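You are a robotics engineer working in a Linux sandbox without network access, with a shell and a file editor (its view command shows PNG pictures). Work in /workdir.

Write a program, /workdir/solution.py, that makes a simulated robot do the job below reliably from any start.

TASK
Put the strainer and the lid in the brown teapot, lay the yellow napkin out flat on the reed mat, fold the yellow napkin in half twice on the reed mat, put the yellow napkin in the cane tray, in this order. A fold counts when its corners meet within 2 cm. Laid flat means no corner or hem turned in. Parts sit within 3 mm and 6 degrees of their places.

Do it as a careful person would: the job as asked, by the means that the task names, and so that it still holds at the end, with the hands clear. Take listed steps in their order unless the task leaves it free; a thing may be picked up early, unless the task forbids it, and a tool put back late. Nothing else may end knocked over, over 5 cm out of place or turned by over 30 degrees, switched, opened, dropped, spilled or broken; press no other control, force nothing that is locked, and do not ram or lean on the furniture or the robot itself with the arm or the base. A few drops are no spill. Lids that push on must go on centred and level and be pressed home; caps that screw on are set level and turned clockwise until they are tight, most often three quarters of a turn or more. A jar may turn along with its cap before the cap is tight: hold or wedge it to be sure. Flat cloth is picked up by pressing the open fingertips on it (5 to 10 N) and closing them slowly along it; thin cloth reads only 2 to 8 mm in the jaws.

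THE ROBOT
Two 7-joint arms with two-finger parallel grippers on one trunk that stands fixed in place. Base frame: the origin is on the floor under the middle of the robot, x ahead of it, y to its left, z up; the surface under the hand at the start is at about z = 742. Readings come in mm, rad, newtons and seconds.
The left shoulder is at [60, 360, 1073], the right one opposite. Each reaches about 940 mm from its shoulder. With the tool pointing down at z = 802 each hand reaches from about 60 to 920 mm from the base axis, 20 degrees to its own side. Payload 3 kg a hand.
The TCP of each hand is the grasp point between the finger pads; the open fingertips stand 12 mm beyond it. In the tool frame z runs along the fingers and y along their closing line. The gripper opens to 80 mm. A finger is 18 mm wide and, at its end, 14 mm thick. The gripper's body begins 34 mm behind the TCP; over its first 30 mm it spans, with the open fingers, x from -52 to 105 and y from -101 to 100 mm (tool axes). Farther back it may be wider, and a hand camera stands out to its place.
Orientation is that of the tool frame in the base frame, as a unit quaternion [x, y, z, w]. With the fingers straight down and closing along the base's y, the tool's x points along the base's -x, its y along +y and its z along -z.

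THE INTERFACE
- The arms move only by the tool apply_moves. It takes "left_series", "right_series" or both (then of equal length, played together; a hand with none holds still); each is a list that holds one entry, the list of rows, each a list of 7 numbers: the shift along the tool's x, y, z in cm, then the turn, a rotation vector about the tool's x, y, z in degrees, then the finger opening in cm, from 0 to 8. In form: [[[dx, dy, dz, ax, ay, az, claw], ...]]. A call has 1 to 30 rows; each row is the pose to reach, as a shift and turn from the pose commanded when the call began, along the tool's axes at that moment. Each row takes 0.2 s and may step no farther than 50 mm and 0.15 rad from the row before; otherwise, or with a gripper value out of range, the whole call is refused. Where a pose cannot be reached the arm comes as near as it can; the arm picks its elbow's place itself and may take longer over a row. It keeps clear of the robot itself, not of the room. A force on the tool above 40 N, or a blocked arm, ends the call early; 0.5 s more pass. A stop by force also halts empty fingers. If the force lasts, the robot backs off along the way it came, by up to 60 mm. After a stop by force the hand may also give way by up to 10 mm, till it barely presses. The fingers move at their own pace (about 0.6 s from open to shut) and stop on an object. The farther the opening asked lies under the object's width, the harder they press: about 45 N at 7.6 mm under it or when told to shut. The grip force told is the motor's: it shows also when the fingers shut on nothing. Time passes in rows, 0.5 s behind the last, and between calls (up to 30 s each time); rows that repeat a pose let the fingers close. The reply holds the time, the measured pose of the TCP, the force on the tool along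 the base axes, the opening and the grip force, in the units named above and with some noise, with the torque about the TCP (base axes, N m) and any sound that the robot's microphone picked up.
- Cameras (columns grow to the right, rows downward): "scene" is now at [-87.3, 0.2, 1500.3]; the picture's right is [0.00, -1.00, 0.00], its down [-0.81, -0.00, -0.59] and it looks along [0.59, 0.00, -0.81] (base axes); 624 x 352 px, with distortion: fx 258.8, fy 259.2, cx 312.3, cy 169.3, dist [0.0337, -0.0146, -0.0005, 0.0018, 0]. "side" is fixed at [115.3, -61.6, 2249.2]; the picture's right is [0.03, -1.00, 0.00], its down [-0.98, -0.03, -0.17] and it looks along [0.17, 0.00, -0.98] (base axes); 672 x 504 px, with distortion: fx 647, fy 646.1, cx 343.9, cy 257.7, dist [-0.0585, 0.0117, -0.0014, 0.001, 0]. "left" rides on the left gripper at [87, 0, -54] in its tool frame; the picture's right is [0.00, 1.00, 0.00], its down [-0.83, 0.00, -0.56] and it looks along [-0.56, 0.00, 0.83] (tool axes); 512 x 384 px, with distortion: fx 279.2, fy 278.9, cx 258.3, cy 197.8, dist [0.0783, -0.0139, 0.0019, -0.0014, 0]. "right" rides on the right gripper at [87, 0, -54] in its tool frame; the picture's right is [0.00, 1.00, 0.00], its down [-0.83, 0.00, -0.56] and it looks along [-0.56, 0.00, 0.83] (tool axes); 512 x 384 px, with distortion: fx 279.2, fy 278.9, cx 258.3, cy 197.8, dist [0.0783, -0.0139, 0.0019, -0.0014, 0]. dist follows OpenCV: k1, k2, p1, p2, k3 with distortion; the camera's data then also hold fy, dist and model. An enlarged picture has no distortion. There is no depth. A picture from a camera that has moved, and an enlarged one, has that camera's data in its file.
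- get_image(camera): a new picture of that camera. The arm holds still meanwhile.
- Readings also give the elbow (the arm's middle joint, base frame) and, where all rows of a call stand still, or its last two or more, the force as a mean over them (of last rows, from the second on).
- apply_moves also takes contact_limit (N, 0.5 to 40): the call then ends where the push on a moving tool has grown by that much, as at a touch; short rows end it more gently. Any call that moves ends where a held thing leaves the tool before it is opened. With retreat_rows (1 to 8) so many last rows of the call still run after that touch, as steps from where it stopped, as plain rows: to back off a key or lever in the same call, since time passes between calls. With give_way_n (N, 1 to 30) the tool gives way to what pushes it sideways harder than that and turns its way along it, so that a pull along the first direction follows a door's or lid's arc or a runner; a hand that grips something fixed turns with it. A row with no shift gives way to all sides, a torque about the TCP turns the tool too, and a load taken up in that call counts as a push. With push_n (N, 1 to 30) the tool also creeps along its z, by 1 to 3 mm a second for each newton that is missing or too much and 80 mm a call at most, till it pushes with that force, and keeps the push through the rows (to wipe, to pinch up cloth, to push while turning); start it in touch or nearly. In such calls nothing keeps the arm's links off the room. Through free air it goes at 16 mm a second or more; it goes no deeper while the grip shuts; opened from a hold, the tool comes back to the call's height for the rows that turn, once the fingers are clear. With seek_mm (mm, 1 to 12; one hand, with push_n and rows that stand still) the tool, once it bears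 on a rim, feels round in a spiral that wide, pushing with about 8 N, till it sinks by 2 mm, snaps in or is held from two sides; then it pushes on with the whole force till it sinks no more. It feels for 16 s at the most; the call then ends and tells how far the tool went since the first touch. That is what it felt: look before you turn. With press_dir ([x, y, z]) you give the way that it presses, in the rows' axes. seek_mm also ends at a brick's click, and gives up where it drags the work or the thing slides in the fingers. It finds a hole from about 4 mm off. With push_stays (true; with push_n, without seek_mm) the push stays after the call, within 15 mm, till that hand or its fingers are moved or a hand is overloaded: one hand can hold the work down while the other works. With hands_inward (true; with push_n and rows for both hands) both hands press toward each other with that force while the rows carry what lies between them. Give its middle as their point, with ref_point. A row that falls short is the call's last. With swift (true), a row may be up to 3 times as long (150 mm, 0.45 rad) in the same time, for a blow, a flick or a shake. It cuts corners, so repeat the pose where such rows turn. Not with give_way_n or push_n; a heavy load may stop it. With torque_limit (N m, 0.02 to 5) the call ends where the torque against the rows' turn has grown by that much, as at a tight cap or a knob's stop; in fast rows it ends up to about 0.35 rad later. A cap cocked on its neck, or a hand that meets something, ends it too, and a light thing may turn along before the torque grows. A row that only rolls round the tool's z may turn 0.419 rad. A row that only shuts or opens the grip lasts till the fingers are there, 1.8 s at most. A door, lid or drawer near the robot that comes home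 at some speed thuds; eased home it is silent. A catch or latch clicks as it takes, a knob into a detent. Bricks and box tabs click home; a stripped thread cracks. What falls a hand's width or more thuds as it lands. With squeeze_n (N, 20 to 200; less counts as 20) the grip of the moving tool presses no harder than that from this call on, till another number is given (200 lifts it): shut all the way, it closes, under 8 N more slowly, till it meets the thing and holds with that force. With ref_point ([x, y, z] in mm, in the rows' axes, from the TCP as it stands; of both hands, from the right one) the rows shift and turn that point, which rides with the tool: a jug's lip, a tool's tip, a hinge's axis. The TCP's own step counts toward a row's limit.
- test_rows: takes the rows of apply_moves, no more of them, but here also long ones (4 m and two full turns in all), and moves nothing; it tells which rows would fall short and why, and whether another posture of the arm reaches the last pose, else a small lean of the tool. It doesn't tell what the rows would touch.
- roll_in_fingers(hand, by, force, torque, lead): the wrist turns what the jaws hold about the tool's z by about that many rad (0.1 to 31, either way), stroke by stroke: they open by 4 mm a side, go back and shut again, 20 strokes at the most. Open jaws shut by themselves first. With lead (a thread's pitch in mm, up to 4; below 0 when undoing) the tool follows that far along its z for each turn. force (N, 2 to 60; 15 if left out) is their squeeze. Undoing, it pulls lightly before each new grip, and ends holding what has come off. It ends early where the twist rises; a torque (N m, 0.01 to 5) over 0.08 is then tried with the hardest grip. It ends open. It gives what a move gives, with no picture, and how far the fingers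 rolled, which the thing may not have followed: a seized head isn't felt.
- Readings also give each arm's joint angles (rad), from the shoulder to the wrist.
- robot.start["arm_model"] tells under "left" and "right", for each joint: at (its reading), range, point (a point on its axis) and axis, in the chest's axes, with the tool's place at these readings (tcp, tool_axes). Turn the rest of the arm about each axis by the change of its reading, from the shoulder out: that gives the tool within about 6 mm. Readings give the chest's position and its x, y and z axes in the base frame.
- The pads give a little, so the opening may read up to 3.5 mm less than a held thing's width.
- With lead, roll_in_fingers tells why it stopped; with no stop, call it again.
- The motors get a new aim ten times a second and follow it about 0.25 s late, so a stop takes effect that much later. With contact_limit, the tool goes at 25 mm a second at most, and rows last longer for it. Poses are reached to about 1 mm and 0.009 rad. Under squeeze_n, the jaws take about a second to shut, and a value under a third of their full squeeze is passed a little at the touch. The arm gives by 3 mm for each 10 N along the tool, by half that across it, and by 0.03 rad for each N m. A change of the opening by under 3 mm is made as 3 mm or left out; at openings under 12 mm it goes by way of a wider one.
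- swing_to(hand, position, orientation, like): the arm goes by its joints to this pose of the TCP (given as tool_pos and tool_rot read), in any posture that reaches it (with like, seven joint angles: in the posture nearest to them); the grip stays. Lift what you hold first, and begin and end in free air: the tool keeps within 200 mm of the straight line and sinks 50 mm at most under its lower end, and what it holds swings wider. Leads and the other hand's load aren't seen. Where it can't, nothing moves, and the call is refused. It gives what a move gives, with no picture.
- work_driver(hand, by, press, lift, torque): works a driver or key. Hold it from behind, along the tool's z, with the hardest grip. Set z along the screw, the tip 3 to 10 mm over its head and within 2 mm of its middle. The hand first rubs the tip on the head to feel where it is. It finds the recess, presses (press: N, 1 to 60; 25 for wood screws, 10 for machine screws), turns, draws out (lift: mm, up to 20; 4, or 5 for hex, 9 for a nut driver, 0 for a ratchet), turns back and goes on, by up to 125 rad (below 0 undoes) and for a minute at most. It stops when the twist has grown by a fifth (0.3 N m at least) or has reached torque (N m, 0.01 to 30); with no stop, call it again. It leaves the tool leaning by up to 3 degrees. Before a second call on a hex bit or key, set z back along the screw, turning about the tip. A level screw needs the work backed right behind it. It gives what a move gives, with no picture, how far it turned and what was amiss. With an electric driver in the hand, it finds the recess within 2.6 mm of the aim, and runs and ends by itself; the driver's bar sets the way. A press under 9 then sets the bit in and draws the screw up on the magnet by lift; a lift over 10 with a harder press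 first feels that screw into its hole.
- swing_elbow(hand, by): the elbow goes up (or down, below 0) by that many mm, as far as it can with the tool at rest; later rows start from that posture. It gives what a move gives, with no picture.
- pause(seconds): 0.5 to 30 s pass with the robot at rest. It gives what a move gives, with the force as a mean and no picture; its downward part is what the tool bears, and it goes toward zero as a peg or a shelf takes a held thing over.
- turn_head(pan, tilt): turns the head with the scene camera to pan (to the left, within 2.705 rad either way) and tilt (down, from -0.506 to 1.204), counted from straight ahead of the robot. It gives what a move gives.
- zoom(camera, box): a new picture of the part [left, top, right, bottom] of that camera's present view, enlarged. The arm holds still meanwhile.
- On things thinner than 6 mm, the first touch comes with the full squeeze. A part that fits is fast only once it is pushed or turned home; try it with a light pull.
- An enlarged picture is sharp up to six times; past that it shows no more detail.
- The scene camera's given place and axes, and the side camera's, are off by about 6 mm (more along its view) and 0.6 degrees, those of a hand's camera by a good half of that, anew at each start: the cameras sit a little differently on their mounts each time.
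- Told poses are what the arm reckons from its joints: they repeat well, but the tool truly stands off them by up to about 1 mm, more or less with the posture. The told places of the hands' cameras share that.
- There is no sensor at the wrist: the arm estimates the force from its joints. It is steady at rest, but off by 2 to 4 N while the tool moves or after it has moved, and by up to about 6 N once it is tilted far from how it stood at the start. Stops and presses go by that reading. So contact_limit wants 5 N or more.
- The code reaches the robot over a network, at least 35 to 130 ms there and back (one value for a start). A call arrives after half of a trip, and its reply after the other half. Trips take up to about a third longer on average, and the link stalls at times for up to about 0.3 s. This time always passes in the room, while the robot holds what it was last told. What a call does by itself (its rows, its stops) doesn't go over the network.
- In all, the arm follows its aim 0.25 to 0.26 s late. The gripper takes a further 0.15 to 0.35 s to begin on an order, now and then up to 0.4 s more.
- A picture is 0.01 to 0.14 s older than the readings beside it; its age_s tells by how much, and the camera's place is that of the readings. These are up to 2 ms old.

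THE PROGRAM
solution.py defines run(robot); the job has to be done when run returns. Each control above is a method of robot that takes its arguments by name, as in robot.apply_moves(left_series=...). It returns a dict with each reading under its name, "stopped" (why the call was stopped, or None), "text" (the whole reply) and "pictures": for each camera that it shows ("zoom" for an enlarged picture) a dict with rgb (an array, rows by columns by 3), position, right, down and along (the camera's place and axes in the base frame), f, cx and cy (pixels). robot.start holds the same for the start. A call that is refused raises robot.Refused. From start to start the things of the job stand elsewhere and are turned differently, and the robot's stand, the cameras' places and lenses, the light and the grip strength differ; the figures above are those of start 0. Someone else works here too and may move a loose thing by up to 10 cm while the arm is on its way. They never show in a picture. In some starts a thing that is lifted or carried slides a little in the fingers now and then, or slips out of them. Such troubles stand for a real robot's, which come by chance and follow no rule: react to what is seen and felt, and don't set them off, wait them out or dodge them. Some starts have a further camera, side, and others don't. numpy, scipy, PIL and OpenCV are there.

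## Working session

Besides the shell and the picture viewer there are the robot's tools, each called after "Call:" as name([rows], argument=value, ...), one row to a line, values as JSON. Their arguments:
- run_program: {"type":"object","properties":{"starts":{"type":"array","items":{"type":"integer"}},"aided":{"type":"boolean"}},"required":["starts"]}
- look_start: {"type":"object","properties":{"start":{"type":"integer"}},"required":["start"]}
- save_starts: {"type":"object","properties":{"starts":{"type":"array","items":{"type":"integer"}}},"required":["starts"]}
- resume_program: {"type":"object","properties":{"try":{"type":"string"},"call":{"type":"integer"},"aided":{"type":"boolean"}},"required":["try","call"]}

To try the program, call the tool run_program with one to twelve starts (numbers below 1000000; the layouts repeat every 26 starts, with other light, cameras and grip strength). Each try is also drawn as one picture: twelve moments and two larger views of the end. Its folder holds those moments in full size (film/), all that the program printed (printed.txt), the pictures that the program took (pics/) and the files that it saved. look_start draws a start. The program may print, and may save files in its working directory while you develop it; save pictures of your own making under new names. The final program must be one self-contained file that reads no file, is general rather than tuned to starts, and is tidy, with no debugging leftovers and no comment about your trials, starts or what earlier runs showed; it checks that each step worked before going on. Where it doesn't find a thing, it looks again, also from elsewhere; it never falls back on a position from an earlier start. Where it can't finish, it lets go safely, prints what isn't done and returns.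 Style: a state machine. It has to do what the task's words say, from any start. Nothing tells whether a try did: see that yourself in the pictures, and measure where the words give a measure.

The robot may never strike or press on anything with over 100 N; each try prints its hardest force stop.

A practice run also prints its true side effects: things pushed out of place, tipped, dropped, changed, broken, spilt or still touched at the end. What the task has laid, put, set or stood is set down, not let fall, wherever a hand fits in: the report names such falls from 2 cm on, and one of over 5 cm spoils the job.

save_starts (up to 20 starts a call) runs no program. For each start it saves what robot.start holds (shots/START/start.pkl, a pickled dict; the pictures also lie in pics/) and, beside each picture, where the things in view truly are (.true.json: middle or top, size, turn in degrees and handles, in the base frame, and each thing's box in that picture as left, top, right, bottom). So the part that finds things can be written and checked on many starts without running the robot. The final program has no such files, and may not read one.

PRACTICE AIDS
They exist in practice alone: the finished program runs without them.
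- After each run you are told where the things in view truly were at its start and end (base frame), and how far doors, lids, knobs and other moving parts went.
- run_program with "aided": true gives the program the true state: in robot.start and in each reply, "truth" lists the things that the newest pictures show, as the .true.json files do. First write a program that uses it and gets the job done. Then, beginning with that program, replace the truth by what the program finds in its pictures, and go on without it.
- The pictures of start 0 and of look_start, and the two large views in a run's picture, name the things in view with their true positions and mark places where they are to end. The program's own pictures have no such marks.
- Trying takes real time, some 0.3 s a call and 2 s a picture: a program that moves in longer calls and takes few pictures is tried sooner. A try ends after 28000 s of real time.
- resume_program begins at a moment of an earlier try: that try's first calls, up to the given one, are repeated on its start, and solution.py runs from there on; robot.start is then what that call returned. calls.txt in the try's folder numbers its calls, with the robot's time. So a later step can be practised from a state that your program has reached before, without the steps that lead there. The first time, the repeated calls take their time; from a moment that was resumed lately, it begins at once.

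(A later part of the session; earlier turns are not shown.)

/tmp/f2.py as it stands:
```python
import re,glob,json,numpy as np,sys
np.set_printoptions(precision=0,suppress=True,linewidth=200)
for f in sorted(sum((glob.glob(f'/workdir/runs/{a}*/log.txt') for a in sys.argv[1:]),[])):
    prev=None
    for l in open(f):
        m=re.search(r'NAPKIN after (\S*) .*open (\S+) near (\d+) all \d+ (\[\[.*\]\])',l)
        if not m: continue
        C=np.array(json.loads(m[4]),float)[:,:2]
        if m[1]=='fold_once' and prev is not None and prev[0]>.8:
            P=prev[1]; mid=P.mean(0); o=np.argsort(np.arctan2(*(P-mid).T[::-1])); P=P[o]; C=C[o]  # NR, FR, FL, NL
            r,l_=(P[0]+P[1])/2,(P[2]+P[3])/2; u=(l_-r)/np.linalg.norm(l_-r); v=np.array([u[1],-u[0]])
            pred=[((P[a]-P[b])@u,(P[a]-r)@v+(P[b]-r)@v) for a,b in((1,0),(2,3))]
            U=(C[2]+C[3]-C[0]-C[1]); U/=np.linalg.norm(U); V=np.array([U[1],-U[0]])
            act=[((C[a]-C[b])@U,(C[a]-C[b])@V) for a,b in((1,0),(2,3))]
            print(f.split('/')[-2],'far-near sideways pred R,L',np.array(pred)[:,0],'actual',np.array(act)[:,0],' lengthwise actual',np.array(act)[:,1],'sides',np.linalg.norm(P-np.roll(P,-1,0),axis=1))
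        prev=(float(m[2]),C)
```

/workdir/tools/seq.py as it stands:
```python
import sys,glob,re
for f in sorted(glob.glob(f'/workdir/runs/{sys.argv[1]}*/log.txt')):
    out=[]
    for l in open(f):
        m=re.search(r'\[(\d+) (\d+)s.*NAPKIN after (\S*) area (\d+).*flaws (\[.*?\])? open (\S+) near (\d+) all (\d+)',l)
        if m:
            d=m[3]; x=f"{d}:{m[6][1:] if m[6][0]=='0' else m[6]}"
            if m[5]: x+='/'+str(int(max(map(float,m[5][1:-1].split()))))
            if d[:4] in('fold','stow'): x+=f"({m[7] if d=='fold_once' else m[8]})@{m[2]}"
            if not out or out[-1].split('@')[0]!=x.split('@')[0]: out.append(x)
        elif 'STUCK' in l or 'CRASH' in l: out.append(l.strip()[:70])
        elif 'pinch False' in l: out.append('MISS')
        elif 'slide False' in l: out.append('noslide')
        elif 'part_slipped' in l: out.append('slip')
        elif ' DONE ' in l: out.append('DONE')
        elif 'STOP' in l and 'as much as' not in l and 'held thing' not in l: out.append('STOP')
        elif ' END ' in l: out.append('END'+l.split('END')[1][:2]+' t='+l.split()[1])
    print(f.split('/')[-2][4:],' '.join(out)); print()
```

Call:
run_program(starts=[208,209,210,212,213,214,216,218,221,224,227,228], aided=true)

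```text
start 208: the program ran to its end; ended at 644 s after 295 calls; force stops 0; side effects: none; picture: runs/082_start208/film.png
truly, at the start (base frame, mm): teapot strainer middle [595.0, 253.0, 768.0], turned -26.0 degrees; brown teapot lid middle [694.0, 322.0, 756.0], turned -24.0 degrees; yellow napkin middle [403.0, 375.0, 759.0], its own corners [[319.0, 367.0, 741.0], [335.0, 291.0, 741.0], [491.0, 331.0, 741.0], [369.0, 393.0, 760.0]], 21% lying open; reed mat top [465.0, -20.0, 742.0], turned 0.0 degrees; tea tray top [447.0, -370.0, 745.0], turned -90.0 degrees; brown teapot middle [570.0, -370.0, 785.0], turned -90.0 degrees
truly, at the end (base frame, mm): teapot strainer middle [571.0, -373.0, 808.0], turned -27.0 degrees; brown teapot lid middle [572.0, -374.0, 846.0], turned -24.0 degrees; yellow napkin middle [515.0, 163.0, 746.0], its own corners [[444.0, 31.0, 748.0], [469.0, 47.0, 743.0], [495.0, 261.0, 740.0], [460.0, 271.0, 741.0]], 45% lying open; reed mat top [465.0, -20.0, 742.0], turned 0.0 degrees; tea tray top [447.0, -370.0, 745.0], turned -90.0 degrees; brown teapot middle [570.0, -370.0, 785.0], turned -90.0 degrees; cane tray middle [447.0, -370.0, 751.0], turned -90.0 degrees
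steps 2 t 643.5

start 209: the program ran to its end; ended at 652 s after 324 calls; force stops 0; side effects: none; picture: runs/082_start209/film.png
truly, at the start (base frame, mm): teapot strainer middle [743.0, 131.0, 768.0], turned 114.0 degrees; brown teapot lid middle [642.0, 342.0, 756.0], turned 41.0 degrees; yellow napkin middle [364.0, 312.0, 758.0], its own corners [[295.0, 344.0, 741.0], [331.0, 262.0, 741.0], [465.0, 257.0, 747.0], [418.0, 421.0, 742.0]], 27% lying open; reed mat top [465.0, -20.0, 742.0], turned 0.0 degrees; tea tray top [447.0, -370.0, 745.0], turned -90.0 degrees; brown teapot middle [570.0, -370.0, 785.0], turned -90.0 degrees
truly, at the end (base frame, mm): teapot strainer middle [571.0, -373.0, 808.0], turned 114.0 degrees; brown teapot lid middle [572.0, -373.0, 846.0], turned 41.0 degrees; yellow napkin middle [501.0, 121.0, 755.0], its own corners [[512.0, 98.0, 752.0], [544.0, 246.0, 741.0], [586.0, 79.0, 751.0], [485.0, -5.0, 759.0]], 46% lying open; reed mat top [465.0, -20.0, 742.0], turned 0.0 degrees; tea tray top [447.0, -370.0, 745.0], turned -90.0 degrees; brown teapot middle [570.0, -370.0, 785.0], turned -90.0 degrees; cane tray middle [447.0, -370.0, 751.0], turned -90.0 degrees
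steps 2 t 651.9

start 210: the program ran to its end; ended at 645 s after 319 calls; force stops 0; side effects: none; picture: runs/082_start210/film.png
truly, at the start (base frame, mm): teapot strainer middle [825.0, 313.0, 768.0], turned -67.0 degrees; brown teapot lid middle [873.0, 181.0, 756.0], turned 48.0 degrees; yellow napkin middle [636.0, 244.0, 759.0], its own corners [[555.0, 237.0, 741.0], [596.0, 149.0, 741.0], [758.0, 221.0, 741.0], [583.0, 259.0, 760.0]], 23% lying open; reed mat top [715.0, -120.0, 742.0], turned 0.0 degrees; tea tray top [697.0, -470.0, 745.0], turned -90.0 degrees; cane tray middle [697.0, -470.0, 751.0], turned -90.0 degrees; brown teapot middle [820.0, -470.0, 785.0], turned -90.0 degrees
truly, at the end (base frame, mm): teapot strainer middle [820.0, -474.0, 808.0], turned -67.0 degrees; brown teapot lid middle [819.0, -475.0, 846.0], turned 48.0 degrees; yellow napkin middle [674.0, -81.0, 744.0], its own corners [[815.0, -229.0, 743.0], [531.0, -216.0, 743.0], [535.0, 65.0, 743.0], [820.0, 57.0, 743.0]], 96% lying open; reed mat top [715.0, -120.0, 742.0], turned 0.0 degrees; tea tray top [697.0, -470.0, 745.0], turned -90.0 degrees; cane tray middle [697.0, -470.0, 751.0], turned -90.0 degrees; brown teapot middle [820.0, -472.0, 785.0], turned -92.0 degrees
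steps 2 t 645.2

start 212: the program ran to its end; ended at 645 s after 282 calls; force stops 1, the hardest at 40 N; side effects: none; picture: runs/082_start212/film.png
truly, at the start (base frame, mm): teapot strainer middle [833.0, 142.0, 768.0], turned -125.0 degrees; brown teapot lid middle [658.0, 359.0, 756.0], turned 4.0 degrees; yellow napkin middle [462.0, 347.0, 756.0], its own corners [[361.0, 366.0, 741.0], [413.0, 297.0, 741.0], [560.0, 298.0, 741.0], [485.0, 425.0, 747.0]], 27% lying open; reed mat top [515.0, -20.0, 742.0], turned 0.0 degrees; tea tray top [497.0, -370.0, 745.0], turned -90.0 degrees; brown teapot middle [620.0, -370.0, 785.0], turned -90.0 degrees; cane tray middle [497.0, -370.0, 751.0], turned -90.0 degrees
truly, at the end (base frame, mm): teapot strainer middle [619.0, -373.0, 808.0], turned -123.0 degrees; brown teapot lid middle [618.0, -374.0, 846.0], turned 5.0 degrees; yellow napkin middle [554.0, 2.0, 744.0], its own corners [[424.0, 153.0, 753.0], [708.0, 135.0, 743.0], [691.0, -149.0, 743.0], [401.0, -137.0, 745.0]], 96% lying open; reed mat top [515.0, -20.0, 742.0], turned 0.0 degrees; tea tray top [497.0, -370.0, 745.0], turned -90.0 degrees; brown teapot middle [620.0, -370.0, 785.0], turned -90.0 degrees; cane tray middle [497.0, -370.0, 751.0], turned -90.0 degrees
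steps 2 t 645.2

start 213: the program ran to its end; ended at 660 s after 291 calls; force stops 0; side effects: none; picture: runs/082_start213/film.png
truly, at the start (base frame, mm): teapot strainer middle [739.0, 324.0, 768.0], turned 4.0 degrees; brown teapot lid middle [672.0, 449.0, 756.0], turned 21.0 degrees; yellow napkin middle [452.0, 451.0, 761.0], its own corners [[372.0, 447.0, 749.0], [439.0, 372.0, 741.0], [556.0, 428.0, 741.0], [403.0, 488.0, 764.0]], 21% lying open; reed mat top [515.0, 80.0, 742.0], turned 0.0 degrees; tea tray top [497.0, -270.0, 745.0], turned -90.0 degrees
truly, at the end (base frame, mm): teapot strainer middle [620.0, -273.0, 808.0], turned 4.0 degrees; brown teapot lid middle [620.0, -273.0, 846.0], turned 21.0 degrees; yellow napkin middle [535.0, 83.0, 746.0], its own corners [[683.0, 225.0, 743.0], [636.0, -34.0, 753.0], [407.0, 2.0, 743.0], [421.0, 188.0, 742.0]], 83% lying open; reed mat top [515.0, 80.0, 742.0], turned 0.0 degrees; tea tray top [497.0, -270.0, 745.0], turned -90.0 degrees; brown teapot middle [620.0, -270.0, 785.0], turned -90.0 degrees; cane tray middle [497.0, -270.0, 751.0], turned -90.0 degrees
steps 2 t 660.2

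start 214: the program ran to its end; ended at 651 s after 350 calls; force stops 0; side effects: none; picture: runs/082_start214/film.png
truly, at the start (base frame, mm): teapot strainer middle [755.0, 181.0, 768.0], turned -62.0 degrees; brown teapot lid middle [745.0, 355.0, 756.0], turned 121.0 degrees; yellow napkin middle [556.0, 238.0, 755.0], its own corners [[466.0, 248.0, 747.0], [525.0, 180.0, 742.0], [628.0, 165.0, 747.0], [524.0, 273.0, 757.0]], 25% lying open; reed mat top [615.0, -120.0, 742.0], turned 0.0 degrees; tea tray top [597.0, -470.0, 745.0], turned -90.0 degrees; brown teapot middle [720.0, -470.0, 785.0], turned -90.0 degrees; cane tray middle [597.0, -470.0, 751.0], turned -90.0 degrees
truly, at the end (base frame, mm): teapot strainer middle [719.0, -473.0, 808.0], turned -62.0 degrees; brown teapot lid middle [719.0, -472.0, 846.0], turned 120.0 degrees; yellow napkin middle [578.0, -76.0, 744.0], its own corners [[736.0, -201.0, 747.0], [457.0, -226.0, 759.0], [426.0, 49.0, 743.0], [707.0, 71.0, 751.0]], 92% lying open; reed mat top [615.0, -120.0, 742.0], turned 0.0 degrees; tea tray top [597.0, -470.0, 745.0], turned -90.0 degrees; cane tray middle [597.0, -470.0, 751.0], turned -90.0 degrees; brown teapot middle [720.0, -470.0, 785.0], turned -90.0 degrees
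steps 2 t 650.6

start 216: the program ran to its end; ended at 654 s after 350 calls; force stops 0; side effects: none; picture: runs/082_start216/film.png
truly, at the start (base frame, mm): teapot strainer middle [732.0, 92.0, 768.0], turned 63.0 degrees; brown teapot lid middle [740.0, 213.0, 756.0], turned 169.0 degrees; yellow napkin middle [536.0, 123.0, 760.0], its own corners [[453.0, 118.0, 746.0], [526.0, 56.0, 741.0], [651.0, 123.0, 741.0], [497.0, 148.0, 768.0]], 21% lying open; reed mat top [615.0, -220.0, 742.0], turned 0.0 degrees; tea tray top [597.0, -570.0, 745.0], turned -90.0 degrees; cane tray middle [597.0, -570.0, 751.0], turned -90.0 degrees; brown teapot middle [720.0, -570.0, 785.0], turned -90.0 degrees
truly, at the end (base frame, mm): teapot strainer middle [721.0, -573.0, 808.0], turned 62.0 degrees; brown teapot lid middle [722.0, -574.0, 846.0], turned 169.0 degrees; yellow napkin middle [574.0, -182.0, 745.0], its own corners [[727.0, -44.0, 743.0], [687.0, -325.0, 743.0], [430.0, -313.0, 751.0], [446.0, -75.0, 743.0]], 90% lying open; reed mat top [615.0, -220.0, 742.0], turned 0.0 degrees; tea tray top [597.0, -570.0, 745.0], turned -90.0 degrees; brown teapot middle [720.0, -570.0, 785.0], turned -90.0 degrees; cane tray middle [597.0, -570.0, 751.0], turned -90.0 degrees
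steps 2 t 654.1

start 218: the program ran to its end; ended at 665 s after 329 calls; force stops 0; side effects: none; picture: runs/082_start218/film.png
truly, at the start (base frame, mm): teapot strainer middle [781.0, 136.0, 768.0], turned -49.0 degrees; brown teapot lid middle [664.0, 358.0, 756.0], turned -110.0 degrees; yellow napkin middle [449.0, 343.0, 753.0], its own corners [[361.0, 374.0, 741.0], [368.0, 289.0, 741.0], [568.0, 335.0, 741.0], [421.0, 388.0, 777.0]], 29% lying open; reed mat top [515.0, 30.0, 742.0], turned 0.0 degrees; tea tray top [497.0, -320.0, 745.0], turned -90.0 degrees; brown teapot middle [620.0, -320.0, 785.0], turned -90.0 degrees; cane tray middle [497.0, -320.0, 751.0], turned -90.0 degrees
truly, at the end (base frame, mm): teapot strainer middle [621.0, -323.0, 808.0], turned -51.0 degrees; brown teapot lid middle [621.0, -323.0, 846.0], turned -110.0 degrees; yellow napkin middle [541.0, 218.0, 754.0], its own corners [[525.0, 100.0, 752.0], [511.0, 117.0, 745.0], [550.0, 339.0, 741.0], [564.0, 314.0, 741.0]], 24% lying open; reed mat top [515.0, 30.0, 742.0], turned 0.0 degrees; tea tray top [497.0, -320.0, 745.0], turned -90.0 degrees; brown teapot middle [620.0, -320.0, 785.0], turned -90.0 degrees; cane tray middle [497.0, -320.0, 751.0], turned -90.0 degrees
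steps 2 t 665.3

start 221: the program ran to its end; ended at 645 s after 308 calls; force stops 0; side effects: none; picture: runs/082_start221/film.png
truly, at the start (base frame, mm): teapot strainer middle [784.0, 21.0, 768.0], turned 58.0 degrees; brown teapot lid middle [871.0, 86.0, 756.0], turned -89.0 degrees; yellow napkin middle [630.0, 91.0, 761.0], its own corners [[549.0, 79.0, 744.0], [629.0, 21.0, 741.0], [742.0, 91.0, 741.0], [584.0, 123.0, 755.0]], 21% lying open; reed mat top [665.0, -270.0, 742.0], turned 0.0 degrees; tea tray top [647.0, -620.0, 745.0], turned -90.0 degrees
truly, at the end (base frame, mm): teapot strainer middle [769.0, -623.0, 808.0], turned 58.0 degrees; brown teapot lid middle [768.0, -624.0, 846.0], turned -85.0 degrees; yellow napkin middle [598.0, -224.0, 744.0], its own corners [[449.0, -359.0, 743.0], [487.0, -102.0, 750.0], [753.0, -88.0, 749.0], [730.0, -376.0, 755.0]], 95% lying open; reed mat top [665.0, -270.0, 742.0], turned 0.0 degrees; tea tray top [647.0, -620.0, 745.0], turned -90.0 degrees; cane tray middle [647.0, -620.0, 751.0], turned -90.0 degrees; brown teapot middle [770.0, -620.0, 785.0], turned -90.0 degrees; small oil dish middle [712.0, 800.0, 751.0], turned -90.0 degrees
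steps 2 t 644.5

start 224: the program ran to its end; ended at 668 s after 309 calls; force stops 0; side effects: none; picture: runs/082_start224/film.png
truly, at the start (base frame, mm): teapot strainer middle [662.0, 177.0, 768.0], turned 173.0 degrees; brown teapot lid middle [601.0, 382.0, 756.0], turned 26.0 degrees; yellow napkin middle [404.0, 242.0, 757.0], its own corners [[313.0, 250.0, 741.0], [328.0, 173.0, 741.0], [507.0, 198.0, 741.0], [406.0, 322.0, 762.0]], 24% lying open; reed mat top [465.0, -70.0, 742.0], turned 0.0 degrees; tea tray top [447.0, -420.0, 745.0], turned -90.0 degrees; brown teapot middle [570.0, -420.0, 785.0], turned -90.0 degrees
truly, at the end (base frame, mm): teapot strainer middle [570.0, -423.0, 808.0], turned 170.0 degrees; brown teapot lid middle [569.0, -423.0, 846.0], turned 27.0 degrees; yellow napkin middle [580.0, -35.0, 745.0], its own corners [[648.0, -183.0, 743.0], [640.0, -173.0, 757.0], [653.0, 103.0, 755.0], [655.0, 105.0, 750.0]], 50% lying open; reed mat top [465.0, -70.0, 742.0], turned 0.0 degrees; tea tray top [447.0, -420.0, 745.0], turned -90.0 degrees; brown teapot middle [570.0, -421.0, 785.0], turned -90.0 degrees; cane tray middle [447.0, -420.0, 751.0], turned -90.0 degrees
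steps 3 t 668.0

start 227: the program ran to its end; ended at 644 s after 316 calls; force stops 0; side effects: none; picture: runs/082_start227/film.png
truly, at the start (base frame, mm): teapot strainer middle [642.0, 240.0, 768.0], turned 169.0 degrees; brown teapot lid middle [660.0, 365.0, 756.0], turned 9.0 degrees; yellow napkin middle [391.0, 274.0, 759.0], its own corners [[310.0, 309.0, 741.0], [348.0, 226.0, 741.0], [507.0, 197.0, 741.0], [362.0, 329.0, 777.0]], 27% lying open; reed mat top [465.0, -70.0, 742.0], turned 0.0 degrees; tea tray top [447.0, -420.0, 745.0], turned -90.0 degrees; brown teapot middle [570.0, -420.0, 785.0], turned -90.0 degrees
truly, at the end (base frame, mm): teapot strainer middle [571.0, -423.0, 808.0], turned 168.0 degrees; brown teapot lid middle [570.0, -423.0, 846.0], turned 8.0 degrees; yellow napkin middle [502.0, -28.0, 744.0], its own corners [[653.0, -165.0, 754.0], [374.0, -157.0, 743.0], [357.0, 117.0, 743.0], [643.0, 111.0, 743.0]], 93% lying open; reed mat top [465.0, -70.0, 742.0], turned 0.0 degrees; tea tray top [447.0, -420.0, 745.0], turned -90.0 degrees; brown teapot middle [571.0, -420.0, 785.0], turned -90.0 degrees; cane tray middle [447.0, -420.0, 751.0], turned -90.0 degrees
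steps 2 t 644.4

start 228: the program ran to its end; ended at 649 s after 288 calls; force stops 2, the hardest at 40 N; side effects: none; picture: runs/082_start228/film.png
truly, at the start (base frame, mm): teapot strainer middle [611.0, 85.0, 768.0], turned 77.0 degrees; brown teapot lid middle [685.0, 240.0, 756.0], turned 33.0 degrees; yellow napkin middle [364.0, 175.0, 760.0], its own corners [[280.0, 174.0, 741.0], [346.0, 110.0, 741.0], [493.0, 150.0, 748.0], [318.0, 192.0, 772.0]], 26% lying open; reed mat top [465.0, -170.0, 742.0], turned 0.0 degrees; tea tray top [447.0, -520.0, 745.0], turned -90.0 degrees; brown teapot middle [570.0, -520.0, 785.0], turned -90.0 degrees
truly, at the end (base frame, mm): teapot strainer middle [570.0, -525.0, 808.0], turned 78.0 degrees; brown teapot lid middle [570.0, -525.0, 846.0], turned 33.0 degrees; yellow napkin middle [518.0, -157.0, 745.0], its own corners [[663.0, -266.0, 743.0], [573.0, -36.0, 743.0], [378.0, -37.0, 743.0], [398.0, -308.0, 744.0]], 87% lying open; reed mat top [465.0, -170.0, 742.0], turned 0.0 degrees; tea tray top [447.0, -520.0, 745.0], turned -90.0 degrees; brown teapot middle [570.0, -522.0, 785.0], turned -90.0 degrees; cane tray middle [447.0, -520.0, 751.0], turned -90.0 degrees
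steps 2 t 649.0
```

```bash
cd /workdir; python3 tools/seq.py 082; grep -h SCOOP runs/082*/log.txt | cut -d']' -f2- | cut -c1-190
```

```text
start208 :.21 drag:.32 lay:.44 lay:.47 lay:.7 MISS lay:.73 lay:.87/41 tauten:.89/37 comb0:.94/4 iron4:.96/6 iron4:.96/4 iron7:.94/0 tauten:.97/1 iron5:.97/1 fold_once:.5(13)@416 turn_strip:.5 fold_again:.26(13)@468 stow:.26(25)@510 start_over:.45 lay:.46 lay:.48 lay:.46 END 2 t=644s

start209 :.27 MISS drag:.3 drag:.35 lay:.56 lay:.94/11 comb7:.97/-6 tauten:.99/-6 fold_once:.5(12)@263 turn_strip:.5 fold_again:.28(27)@316 start_over:.23 drag:.23 drag:.28 drag:.36 lay:.31 lay:.33 lay:.37 drag:.39 drag:.36 lay:.55 END 2 t=652s

start210 :.23 drag:.3 lay:.56 lay:.78 lay:.75 MISS lay:.73 lay:.77 drag:.39 lay:.68 lay:.9/19 comb0:.96/-1 tauten:.98/-2 fold_once:.49(6)@419 turn_strip:.5 fold_again:.27(16)@467 stow:.25(19)@500 DONE start_over:.47 lay:.54 lay:.9/11 noslide turn_round:.91/5 noslide turn_round:.91/6 comb6:.94/0 tauten:.98/2 iron0:.96/6 END 2 t=645s

start212 :.27 drag:.38 lay:.44 lay:.81/49 STOP tauten:.83/36 tauten:.86/19 lay:.93/7 iron5:.91/3 iron6:.92/-3 tauten:.97/-2 fold_once:.49(13)@348 turn_strip:.5 fold_again:.49(287)@391 fold_again:.26(17)@428 stow:.24(16)@462 DONE start_over:.44 lay:.73 lay:.82/13 tauten:.89/29 comb2:.94/10 iron2:.87/8 tauten:.93/6 comb2:.94/-1 END 2 t=645s

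start213 :.21 drag:.27 lay:.45 lay:.78 lay:.86/24 tauten:.87/20 tauten:.87/21 lay:.95/19 comb0:.97/-1 tauten:1.0/-2 fold_once:.97/-2(287)@346 fold_once:.49(12)@379 turn_strip:.5 fold_again:.26(10)@429 stow:.25(11)@473 DONE start_over:.47 lay:.48 lay:.51 lay:.46 lay:.41 END 2 t=660s

start214 :.25 MISS drag:.27 drag:.33 lay:.26 drag:.31 lay:.31 lay:.45 lay:.61 STOP MISS lay:.61 lay:.62 lay:.73 lay:.82/9 tauten:.85/38 noslide turn_round:.86/7 tauten:.92/5 iron7:.92/5 comb7:.95/5 iron7:.95/4 comb7:.95/5 lay:.79 lay:.84/21 tauten:.91/26 comb4:.93/11 iron4:.93/9 comb6:.94/9 lay:.93/23 comb4:.95/5 iron4:.95/4 END 2 t=651s

start216 :.21 drag:.31 lay:.6 MISS lay:.59 lay:.65 MISS drag:.65 lay:.88/20 comb6:.96/-2 fold_once:.49(4)@328 turn_strip:.5 fold_again:.27(18)@386 stow:.25(18)@423 DONE start_over:.47 lay:.53 lay:.46 lay:.72 lay:.91/24 noslide turn_round:.92/21 comb6:.94/22 iron6:.94/27 comb6:.95/22 iron6:.88/27 END 2 t=654s

start218 :.29 drag:.39 drag:.33 lay:.48 lay:.97/0 iron3:.97/-3 fold_once:.49(12)@268 turn_strip:.49 fold_again:.27(19)@319 stow:.25(21)@353 DONE start_over:.21 drag:.23 lay:.35 lay:.37 lay:.4 MISS lay:.37 MISS lay:.39 lay:.42 drag:.29 lay:.3 lay:.28 END 2 t=665s

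start221 :.21 drag:.28 drag:.43 lay:.72 lay:.85/12 tauten:.88/8 lay:.95/5 iron7:.93/9 STOP iron7:.93/8 STOP iron7:.93/8 comb7:.95/0 fold_once:.5(11)@385 turn_strip:.49 MISS start_over:.5 MISS lay:.48 MISS lay:.48 MISS lay:.48 drag:.41 MISS lay:.41 lay:.9/32 comb6:.89/25 centre:.92/31 centre:.93/30 centre:.95/31 END 2 t=644s

start224 slip :.24 drag:.42 lay:.4 lay:.67 lay:.95/3 iron5:.94/-1 tauten:.97/0 fold_once:.49(10)@293 turn_strip:.5 fold_again:.5(291)@355 fold_again:.27(20)@398 stow:.26(21)@432 start_over:.4 lay:.37 lay:.46 lay:.77 lay:.89/15 comb2:.92/11 comb0:.94/1 iron7:.95/1 tauten:.96/2 END 3 t=668s

start227 slip :.27 drag:.46 lay:.74 lay:.92/10 tauten:.92/11 tauten:.93/11 comb3:.96/0 tauten:.99/0 fold_once:.51(17)@299 turn_strip:.51 fold_again:.28(27)@350 start_over:.28 drag:.32 drag:.51 lay:.55 lay:.85/14 tauten:.85/3 tauten:.86/5 lay:.92/2 iron0:.93/9 iron0:.93/10 comb0:.94/2 iron3:.89/4 tauten:.92/3 comb3:.93/4 END 2 t=644s

start228 :.26 drag:.4 lay:.85/40 tauten:.88/39 comb2:.92/33 iron2:.9/44 comb2:.92/35 iron2:.89/45 lay:.94/32 STOP noslide turn_round:.8 lay:.98/5 comb0:.98/5 iron0:.97/8 comb0:.99/2 lay:.99/-5 STOP fold_once:.98/-4(291)@473 fold_once:.5(5)@506 turn_strip:.51 STOP STOP fold_again:.26(86)@548 start_over:.33 lay:.49 lay:.82/23 tauten:.82/23 END 2 t=649s

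    SCOOP 0 True [-0.4  1.   8.2] [-1.  -0.5  8.2] [4.1, 4.1] -> [-3.3  0.4 14. ] [-0.9 -0.9  7.9] {}
    SCOOP 1 True [-2.6  2.1 10.6] [-1.1 -4.2  7.5] [4.3, 4.2] -> [-2.8  1.7 10.5] [-0.7  1.5  6.4] {}
    SCOOP 2 True [-3.2 -2.  12.1] [5.7] -> [-3.5  1.5 13.5] {}
    SCOOP 0 True [-1.5  1.  10.7] [-3.8  1.3 10.9] [3.7, 3.8] -> [-2.5  0.   8.1] [-4.   2.2 10. ] {}
    SCOOP 1 True [-0.5  2.7 15. ] [-3.3  1.3  9.6] [3.8, 3.1] -> [-4.9  1.8 17.6] [-3.3  1.8  8.9] {}
    SCOOP 0 True [-2.5  2.3 10. ] [-1.6 -1.6  9.5] [4.2, 3.8] -> [-4.1 -0.5 11.1] [-1.6  0.2  8.9] {}
    SCOOP 1 True [-1.   1.8  8.4] [-0.8 -0.3 10.2] [4.1, 3.9] -> [-3.7 -1.5  8. ] [-2.3 -2.7 11.1] {}
    SCOOP 2 True [-2.  -2.7 11.5] [5.8] -> [-3.2 -1.7 12.2] {}
    SCOOP 0 True [-1.1  0.  10.7] [-1.6 -1.6 10.9] [3.9, 3.6] -> [-4.  -0.5 13.2] [-2.9 -1.5 10.8] {}
    SCOOP 1 True [-0.9  2.6 10.6] [-0.8 -3.7  6.8] [3.5, 3.8] -> [-3.  -0.9 10.2] [-1.8 -2.   9.6] {}
    SCOOP 1 True [-0.6  2.3  9.3] [-1.8 -1.7 10.4] [3.7, 4.0] -> [-4.6 -1.9  9.2] [-2.5 -1.4 10.9] {'rolled up': 1}
    SCOOP 2 True [ 0.8 -1.5 10. ] [5.5] -> [-4.1 -1.5 11.6] {}
    SCOOP 0 True [-1.9  1.2  8.5] [-1.5 -4.5  8. ] [3.6, 4.0] -> [-1.8 -1.2  9.8] [-3.7 -3.1 12.2] {}
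    SCOOP 0 True [-1.1 -0.7  9.9] [-2.  -1.5  9.2] [3.6, 4.0] -> [-2.  -1.7  9.7] [-5.4 -3.2 12. ] {'rolled up': 1}
    SCOOP 1 True [-0.9  1.2 10.5] [-1.3 -3.2  6.7] [3.6, 3.7] -> [-2.2  3.  14.2] [-2.6 -0.7  5.7] {}
    SCOOP 2 True [-1.4 -2.4 10. ] [5.7] -> [-3.6  1.2 12.3] {}
    SCOOP 0 True [-0.1  2.7 11.8] [-0.9 -2.1  9.4] [4.1, 4.0] -> [-2.5  1.1 13.7] [-4.  -0.4 14.2] {}
    SCOOP 1 True [3.6 1.4 3. ] [-1.4 -0.8 10.5] [3.9, 3.8] -> [0.1 0.2 4.8] [-2.2 -2.8 12.9] {}
    SCOOP 2 True [-2.1 -2.2 12.7] [5.5] -> [-3.3 -1.4 12.5] {}
    SCOOP 0 True [-0.5 -1.3  7.8] [-3.9 -1.6  8.8] [4.3, 3.5] -> [-3.2 -0.3 10.5] [-6.7 -0.4  7.5] {}
    SCOOP 1 True [ 0.4 -0.4  6.2] [-2.3 -2.5 10.3] [3.6, 3.5] -> [-0.4 -2.9  8. ] [-5.3 -1.4  9. ] {}
    SCOOP 2 True [-2.9 -2.8  8.8] [4.9] -> [-5.2 -3.1 10.4] {}
    SCOOP 0 True [-0.7  0.3  2.9] [ 0.7 -0.9  5.4] [4.0, 3.7] -> [-0.2 -4.4  4.1] [-1.9  2.1  4.9] {}
    SCOOP 0 True [-2.3  4.4 13.4] [0.7 1.9 9. ] [3.7, 3.6] -> [-5.3  2.2 18.5] [-4.6  2.  12. ] {}
    SCOOP 1 True [-1.8  0.3 13.3] [-2.   1.1 10.2] [3.7, 3.7] -> [-2.6  1.1 12.1] [-2.5  0.6 13.1] {}
    SCOOP 1 True [-2.4  1.9  9.6] [-2.9  0.8 10.3] [3.6, 3.8] -> [-3.9 -0.2  8.3] [-4.3  0.  11.5] {'rolled up': 1}
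    SCOOP 2 True [-2.7  2.3 10.5] [5.5] -> [-5.4 -0.3 13.6] {}
    SCOOP 0 True [-2.2  3.  10.6] [-2.1 -0.4 12.9] [4.0, 3.7] -> [-6.   4.6 21.6] [-2.6  0.7 14.3] {}
    SCOOP 0 True [-2.3  1.1 10.1] [ 0.  -0.3  8.1] [4.1, 3.8] -> [-5.9  0.9 14.7] [1.3 0.7 5.3] {}
    SCOOP 1 True [ 0.2 -0.7  7.2] [-1.7 -0.2 10. ] [3.8, 4.1] -> [-3.4 -2.2 11.2] [-1.4  1.3 13.4] {}
    SCOOP 0 False [ 0.4 -1.2  8.4] [-0.6 -0.7 10.5] [3.6, 4.4] -> [ 0.9 -0.4 -0.4] [-0.8 -0.3  8.4] {}
    SCOOP 0 True [-0.2  1.4 10.3] [-1.2 -0.6 17.3] [3.6, 4.3] -> [-2.1 -2.2  9.7] [-2.7  0.5 14.9] {'jammed': 1}
    SCOOP 1 True [ 0.  -0.3  7. ] [-1.6 -3.7 16.1] [3.0, 4.5] -> [-1.6  0.   7.3] [-5.  -1.9 15.6] {'jammed': 1}
```

```bash
cd /workdir; python3 tools/stages.py 082; python3 tools/spread.py '082*' fold_again,stow; grep -E "gap" runs/082*/log.txt | cut -c6-120 | awk '{printf "%s %s %s %s %s %s| ", substr($1,10,3),$2,$5,$6,$7,$8} END{print ""}'
```

```text
fold_once
208 V o [2.1, 2.1] len (294,273,281,290) | R tip (0,-14,-13) drag (3,0) sw (1,1) err (-8,-1,8) | L tip (0,8,-13) drag (-2,-1) sw (-2,-1) err (7,-4,10)
209 V o [2.2, 2.2] len (290,295,291,295) | R tip (0,-16,-11) drag (-2,-1) sw (-1,2) err (2,3,11) | L tip (-0,1,1) drag (-2,-1) sw (-1,-1) err (-1,-8,5)
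210 V o [1.8, 2.1] len (292,290,289,286) | R tip (-0,-5,0) drag (-3,1) sw (-0,-1) err (4,-1,4) | L tip (-1,-1,6) drag (-1,0) sw (-0,-2) err (1,-2,5)
212 V o [2.1, 2.1] len (287,290,288,294) | R tip (0,-10,-12) drag (-0,2) sw (-2,1) err (6,4,11) | L tip (-1,14,7) drag (10,-1) sw (1,-2) err (8,2,0)
213 V o [1.9, 1.4] len (285,289,287,287) | R tip (0,-14,-10) drag (13,-1) sw (-1,-0) err (-2,-1,12) | L tip (0,3,-1) drag (4,-1) sw (-1,2) err (7,-6,0)
216 V o [2.0, 2.2] len (291,288,285,285) | R tip (0,4,3) drag (0,0) sw (3,-3) err (2,3,1) | L tip (-0,10,2) drag (1,1) sw (1,-2) err (3,2,0)
218 V o [1.9, 1.9] len (289,289,289,289) | R tip (-0,-15,-11) drag (-1,-1) sw (-2,-1) err (8,2,9) | L tip (-1,13,-12) drag (0,0) sw (-2,0) err (-1,-1,11)
221 V o [1.7, 1.7] len (290,290,279,289) | R tip (-0,-9,-2) drag (3,-0) sw (0,1) err (1,1,11) | L tip (0,5,0) drag (-3,2) sw (-2,-1) err (6,-5,0)
224 V o [2.1, 2.1] len (292,285,284,294) | R tip (-0,-13,-12) drag (1,1) sw (3,-0) err (-3,2,9) | L tip (-1,8,-11) drag (-3,0) sw (-1,-2) err (1,-1,8)
224 V o [2.1, 1.7] len (288,288,284,287) | R tip (0,-6,-12) drag (7,-1) sw (-2,-1) err (-9,10,14) | L tip (-1,6,-13) drag (1,-1) sw (-1,-0) err (-2,-2,5)
227 V o [2.0, 2.0] len (290,295,296,283) | R tip (0,-13,-13) drag (2,0) sw (0,-2) err (-11,-6,12) | L tip (-1,13,-13) drag (-3,-2) sw (-0,1) err (4,2,8)
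228 V o [1.7, 1.7] len (291,291,290,295) | R tip (1,-1,7) drag (-1,-0) sw (-2,1) err (-0,5,0) | L tip (0,9,-2) drag (3,0) sw (0,-1) err (-1,-3,1)
fold_again
208 V o [2.3, 2.8] L pre (-4,-6,-10) (-1,7,-8) tips (0,8,-12) (1,10,6) drag (-2,-4) (-7,-0) end (-12,3,2) (-0,7,-3) (0,0,-1)
209 V o [2.5, 2.9] L pre (-8,1,-5) (-3,3,11) tips (0,14,6) (-2,3,13) drag (7,-1) (2,-6) end (14,9,6) (25,3,2) (1,4,0)
210 V o [2.8, 2.8] R pre (-1,-4,4) (-4,-1,6) tips (-0,-12,-2) (-0,1,-8) drag (-1,3) (-3,3) end (11,-2,10) (3,3,9) (-1,-1,0)
212 V o [2.6, 2.1] R pre (-3,-20,5) (-1,8,0) tips (-0,-6,11) (0,5,-12) drag (2,2) (3,2) end (9,-3,3) (-3,3,14) (-0,5,0)
213 V o [2.2, 3.5] L pre (-5,-6,0) (-1,2,-11) tips (0,-2,6) (1,8,8) drag (-2,-1) (-3,2) end (7,-3,4) (9,-0,2) (-1,-2,-0)
216 V o [2.6, 3.2] R pre (-4,1,0) (-3,3,0) tips (0,-8,-6) (-1,-11,-3) drag (-2,0) (-1,3) end (5,-4,16) (5,-7,15) (-2,-0,0)
218 V o [2.2, 2.6] R pre (-2,7,-9) (-1,2,11) tips (-0,-3,-15) (1,-3,-15) drag (3,2) (4,4) end (10,6,10) (13,-3,12) (-1,-1,2)
224 V o [1.9, 2.3] R pre (-1,-3,-7) (-1,-1,8) tips (-0,-5,1) (0,-4,9) drag (-3,-1) (-3,2) end (13,-6,4) (19,-0,2) (-0,-2,0)
227 V o [2.7, 2.7] R pre (-5,10,14) (-3,5,-8) tips (-1,5,8) (0,-9,4) drag (-1,4) (-1,3) end (26,2,0) (19,-3,2) (-1,3,-0)
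228 V o [3.0, 2.9] R pre (-4,0,0) (-4,-0,1) tips (-1,-15,-14) (-1,-15,-7) drag (2,3) (-1,3) end (-84,-3,4) (-86,0,8) (-0,1,0)
082_208 again plain 0.108 0.108 est 13 true2 13 true3 13 top-nearest 2 box [151. 158.]
082_208 stow plain 0.110 0.114 est 26 true2 24 true3 25 top-nearest 3 box [149. 159.]
082_209 again plain 0.104 0.103 est 15 true2 27 true3 27 top-nearest 3 box [157. 163.]
082_210 again plain 0.111 0.105 est 19 true2 12 true3 16 top-nearest 2 box [151. 159.]
082_210 stow plain 0.116 0.110 est 19 true2 15 true3 19 top-nearest 5 box [150. 153.]
082_212 again plain 0.115 0.113 est 11 true2 13 true3 17 top-nearest 2 box [154. 154.]
082_212 stow plain 0.112 0.117 est 8 true2 14 true3 16 top-nearest 1 box [145. 152.]
082_213 again plain 0.122 0.122 est 6 true2 10 true3 10 top-nearest 3 box [150. 154.]
082_213 stow plain 0.105 0.113 est 18 true2 11 true3 11 top-nearest 5 box [149. 153.]
082_216 again plain 0.106 0.102 est 6 true2 10 true3 18 top-nearest 7 box [154. 156.]
082_216 stow plain 0.103 0.102 est 2 true2 7 true3 18 top-nearest 4 box [151. 156.]
082_218 again plain 0.113 0.110 est 9 true2 13 true3 19 top-nearest 2 box [153. 155.]
082_218 stow plain 0.105 0.108 est 15 true2 11 true3 21 top-nearest 2 box [154. 157.]
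082_224 again plain 0.129 0.125 est 13 true2 20 true3 20 top-nearest 7 box [154. 158.]
082_224 stow plain 0.124 0.129 est 22 true2 21 true3 21 top-nearest 5 box [157. 157.]
082_227 again plain 0.104 0.111 est 11 true2 27 true3 27 top-nearest 2 box [154. 162.]
082_228 again plain 0.091 0.129 est 7 true2 86 true3 86 top-nearest 8 box [147. 156.]
208 416s 3.6 [148.3 303.1] | 208 416s 9.3 [148.3 303.1] | 208 432s 11.0 [148.4 304.4] | 208 432s 7.3 [148.4 304.4] | 208 468s 12.2 [151. 158.1] | 208 510s 26.1 [150.9 157. ]| 209 263s 3.9 [149.9 305.6] | 209 263s 5.6 [149.9 305.6] | 209 280s 4.1 [149.5 305. ]| 209 280s 5.7 [149.5 305. ]| 210 419s 6.8 [154.3 302.7] | 210 419s 6.6 [154.3 302.7] | 210 435s 2.9 [148.9 302.4] | 210 435s 4.2 [148.9 302.4] | 210 467s 19.4 [151.4 158.3] | 210 500s 18.8 [150.3 154.1] | 212 348s 6.0 [147.3 302.7] | 212 348s 10.9 [147.3 302.7] | 212 363s 8.9 [148. 301.6] | 212 363s 9.6 [148. 301.6] | 212 391s 6.7 [151.3 297.7] | 212 391s 8.4 [151.3 297.7] | 212 428s 11.0 [153.7 153.8] | 212 462s 8.3 [144.9 152.3] | 213 379s 11.8 [149.6 303. ]| 213 379s 4.2 [149.6 303. ]| 213 394s 8.9 [149.9 303. ]| 213 394s 3.8 [149.9 303. ]| 213 429s 5.3 [150.3 153.5] | 213 473s 18.2 [148.7 151.2] | 216 328s 2.4 [151.2 299.5] | 216 328s 10.6 [151.2 299.5] | 216 349s 5.6 [148.5 300.9] | 216 349s 4.1 [148.5 300.9] | 216 386s 5.9 [154.2 156.4] | 216 423s 3.3 [151.1 156.3] | 218 268s 5.8 [148.3 303.2] | 218 268s 6.5 [148.3 303.2] | 218 285s 6.3 [148. 302.7] | 218 285s 2.9 [148. 302.7] | 218 319s 9.2 [153.4 154.8] | 218 353s 10.3 [153.5 157.5] | 221 385s 8.9 [151.1 301.7] | 221 385s 6.6 [151.1 301.7] | 221 403s inf [150.3 297.2] | 224 293s 8.0 [152. 303.2] | 224 293s 7.2 [152. 303.2] | 224 308s 7.0 [150.8 302.6] | 224 308s 10.6 [150.8 302.6] | 224 321s 7.7 [150.5 303.3] | 224 321s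 9.5 [150.5 303.3] | 224 355s 8.4 [150.6 300.4] | 224 355s 9.7 [150.6 300.4] | 224 398s 12.8 [153.9 158.1] | 224 432s 23.9 [156.7 157. ]| 227 299s 14.6 [152. 303.9] | 227 299s 5.6 [152. 303.9] | 227 314s 14.4 [152.9 303. ]| 227 314s 5.6 [152.9 303. ]| 228 506s 2.1 [150.8 301.9] | 228 506s 6.2 [150.8 301.9] | 228 522s 2.8 [150.6 301. ]| 228 522s 5.5 [150.6 301. ]| 
```

```bash
cd /workdir; cat tools/f2.py | head -30; python3 tools/f2.py 082; python3 tools/layers.py '082*'
```

```text
import sys,glob,re,json,numpy as np
def i(v): return '('+','.join(f'{x:3.0f}' for x in v)+')'
rows=[]
for run in sys.argv[1].split(','):
  for f in sorted(glob.glob(f'/workdir/runs/{run}*/log.txt')):
    st={}; kind=None
    for l in open(f):
        if 'STATE fold_' in l: kind=l.split()[-1]; st={} if kind=='fold_again' else st
        if ' QUAD ' in l: Q=np.array(json.loads(l.split('QUAD')[1]))
        if ' STAGE ' in l:
            m=re.search(r'STAGE (\S+) (.*)',l); S={k:np.array(v) for k,v in json.loads(m[2]).items()}
            if kind=='fold_once':
                if m[1]=='start': near=np.argsort(S['C'][:,0])[:2]
                continue
            st[m[1]]=S
            if m[1]!='done' or 'open' not in st or 'grip' not in st: continue
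            d=Q[1:3].mean(0)-Q[[0,3]].mean(0); L=np.linalg.norm(d); d/=L; C0=st['start']['C']; o=np.argsort(C0[:,:2]@d); src,dst=o[:2],o[2:]
            s=np.array([-d[1],d[0]]); sg=np.sign(s@(C0[:,:2].mean(0)-Q.mean(0))); s*=sg; h='L' if sg>0 else 'R'
            order=[*sorted(dst,key=lambda k:k in near),*sorted(src,key=lambda k:k not in near)]
            qn,qf=(Q[3],Q[2]) if sg>0 else (Q[0],Q[1])
            out=[f.split('runs/')[1][:3]+'_'+f.split('start')[1].split('/')[0],h,'o',i(st['grip']['o']),'L',i([L]),'qn',i((C0[order[2:],:2]-qn)@d),'qf',i((C0[order[:2],:2]-qf)@d)]
            for k in('arc7','open','done'):
                C=st[k]['C'][order]; R=C-C[0]
                out+=['|',k,'base',i([(C[0]-C0[order[0]])[:2]@d]),'v',i(R[1:,:2]@d)]
                if k=='arc7': out+=['tip',i((C[2:,:2]-st[k][h][:2])@d),'z',i(C[2:,2]-st[k][h][2])]
            print(*out)
082_208 L o (  2,  3) L (297) qn (  3, -1) qf ( -0,  0) | arc7 base ( -2) v ( -4,-29,-29) tip ( -1,  0) z (  5,-12) | open base ( -5) v ( -0,  0,-16) | done base ( -8) v ( -1, -1,-12)
082_209 L o (  2,  3) L (300) qn (  9,  1) qf (  1, -2) | arc7 base (  2) v (  1,-37,-36) tip ( -3, -1) z ( 13,  6) | open base (  9) v (  2, 20,  1) | done base (  8) v (  2, 26, 16)
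082_210 R o (  3,  3) L (298) qn (  1,  2) qf ( -3, -7) | arc7 base ( -3) v ( -2,-27,-27) tip ( -0, -0) z ( -2, -8) | open base ( -3) v ( -1,  8, -8) | done base ( -5) v ( -2, 10,  2)
082_212 R o (  3,  2) L (293) qn (  0,  3) qf ( -3, -2) | arc7 base (  2) v (  2,-26,-25) tip ( -1,  1) z ( 10,-13) | open base (  3) v (  2,  9,-13) | done base (  0) v (  0,  9, -3)
082_213 L o (  2,  4) L (299) qn (  6,  1) qf ( -3, -2) | arc7 base ( -2) v (  0,-27,-26) tip ( -1,  0) z (  8,  6) | open base ( -1) v (  2, 10,  7) | done base ( -1) v (  2, 10,  8)
082_216 R o (  3,  3) L (295) qn (  2, -2) qf ( -2,  1) | arc7 base ( -2) v (  4,-29,-29) tip ( -1, -1) z ( -3, -6) | open base ( -1) v (  5, -8, -8) | done base ( -4) v (  5,  8,  8)
082_218 R o (  2,  3) L (298) qn (  0, -2) qf ( -3, -4) | arc7 base (  4) v ( -3,-33,-34) tip (  1, -0) z (-14,-15) | open base (  4) v ( -1, -3,  0) | done base (  2) v ( -1, 12,  9)
082_224 R o (  2,  2) L (296) qn (  1,  0) qf ( -2, -3) | arc7 base ( -3) v ( -1,-21,-22) tip ( -0, -1) z ( 10,  2) | open base (  2) v ( -1, 19,  7) | done base ( -1) v ( -1, 19, 12)
082_227 R o (  3,  3) L (297) qn ( -1,  4) qf ( -3,  0) | arc7 base ( -1) v (  2,-29,-31) tip ( -0, -1) z (  8,  4) | open base ( -1) v (  3, 24,-29) | done base ( -3) v (  2, 27, 20)
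208 | done v (-1,-1,-12) u (-1,7,2) z (2,-2,3) | scoo v (-0,-1,-13) u (-1,7,3) z (2,-2,3) | stow v (-4,-8,-23) u (-1,8,7) z (6,0,5) base moved (16) jaw 3.7 23.5 head -34
210 | done v (-2,10,2) u (1,3,-3) z (0,10,9) | scoo v (-1,12,3) u (0,2,-3) z (0,9,10) | stow v (-4,-5,-15) u (2,3,-1) z (1,13,12) base moved (12) jaw 4.9 23.8 head 33
212 | done v (0,9,-3) u (10,8,2) z (0,3,14) | scoo v (2,9,-0) u (12,10,4) z (-1,4,13) | stow v (-1,2,-7) u (14,12,7) z (0,4,13) base moved (9) jaw 3.9 23.7 head 34
213 | done v (2,10,8) u (4,2,-1) z (1,3,4) | scoo v (1,11,8) u (3,2,-2) z (2,3,4) | stow v (-3,3,-8) u (4,2,2) z (3,6,4) base moved (7) jaw 2.6 23.6 head -34
216 | done v (5,8,8) u (-0,7,4) z (0,15,16) | scoo v (5,6,4) u (-0,7,4) z (0,16,16) | stow v (3,4,-3) u (0,4,3) z (0,17,16) base moved (16) jaw 3.6 23.6 head 35
218 | done v (-1,12,9) u (2,3,-5) z (4,14,12) | scoo v (-0,11,6) u (2,4,-2) z (4,17,10) | stow v (3,11,4) u (0,-1,-5) z (5,18,10) base moved (10) jaw 2.6 23.7 head 34
224 | done v (-1,19,12) u (4,3,9) z (1,3,5) | scoo v (7,27,23) u (1,2,6) z (0,0,3) | stow v (3,21,7) u (-1,-2,8) z (1,3,7) base moved (4) jaw 9.9 23.9 head 35
```

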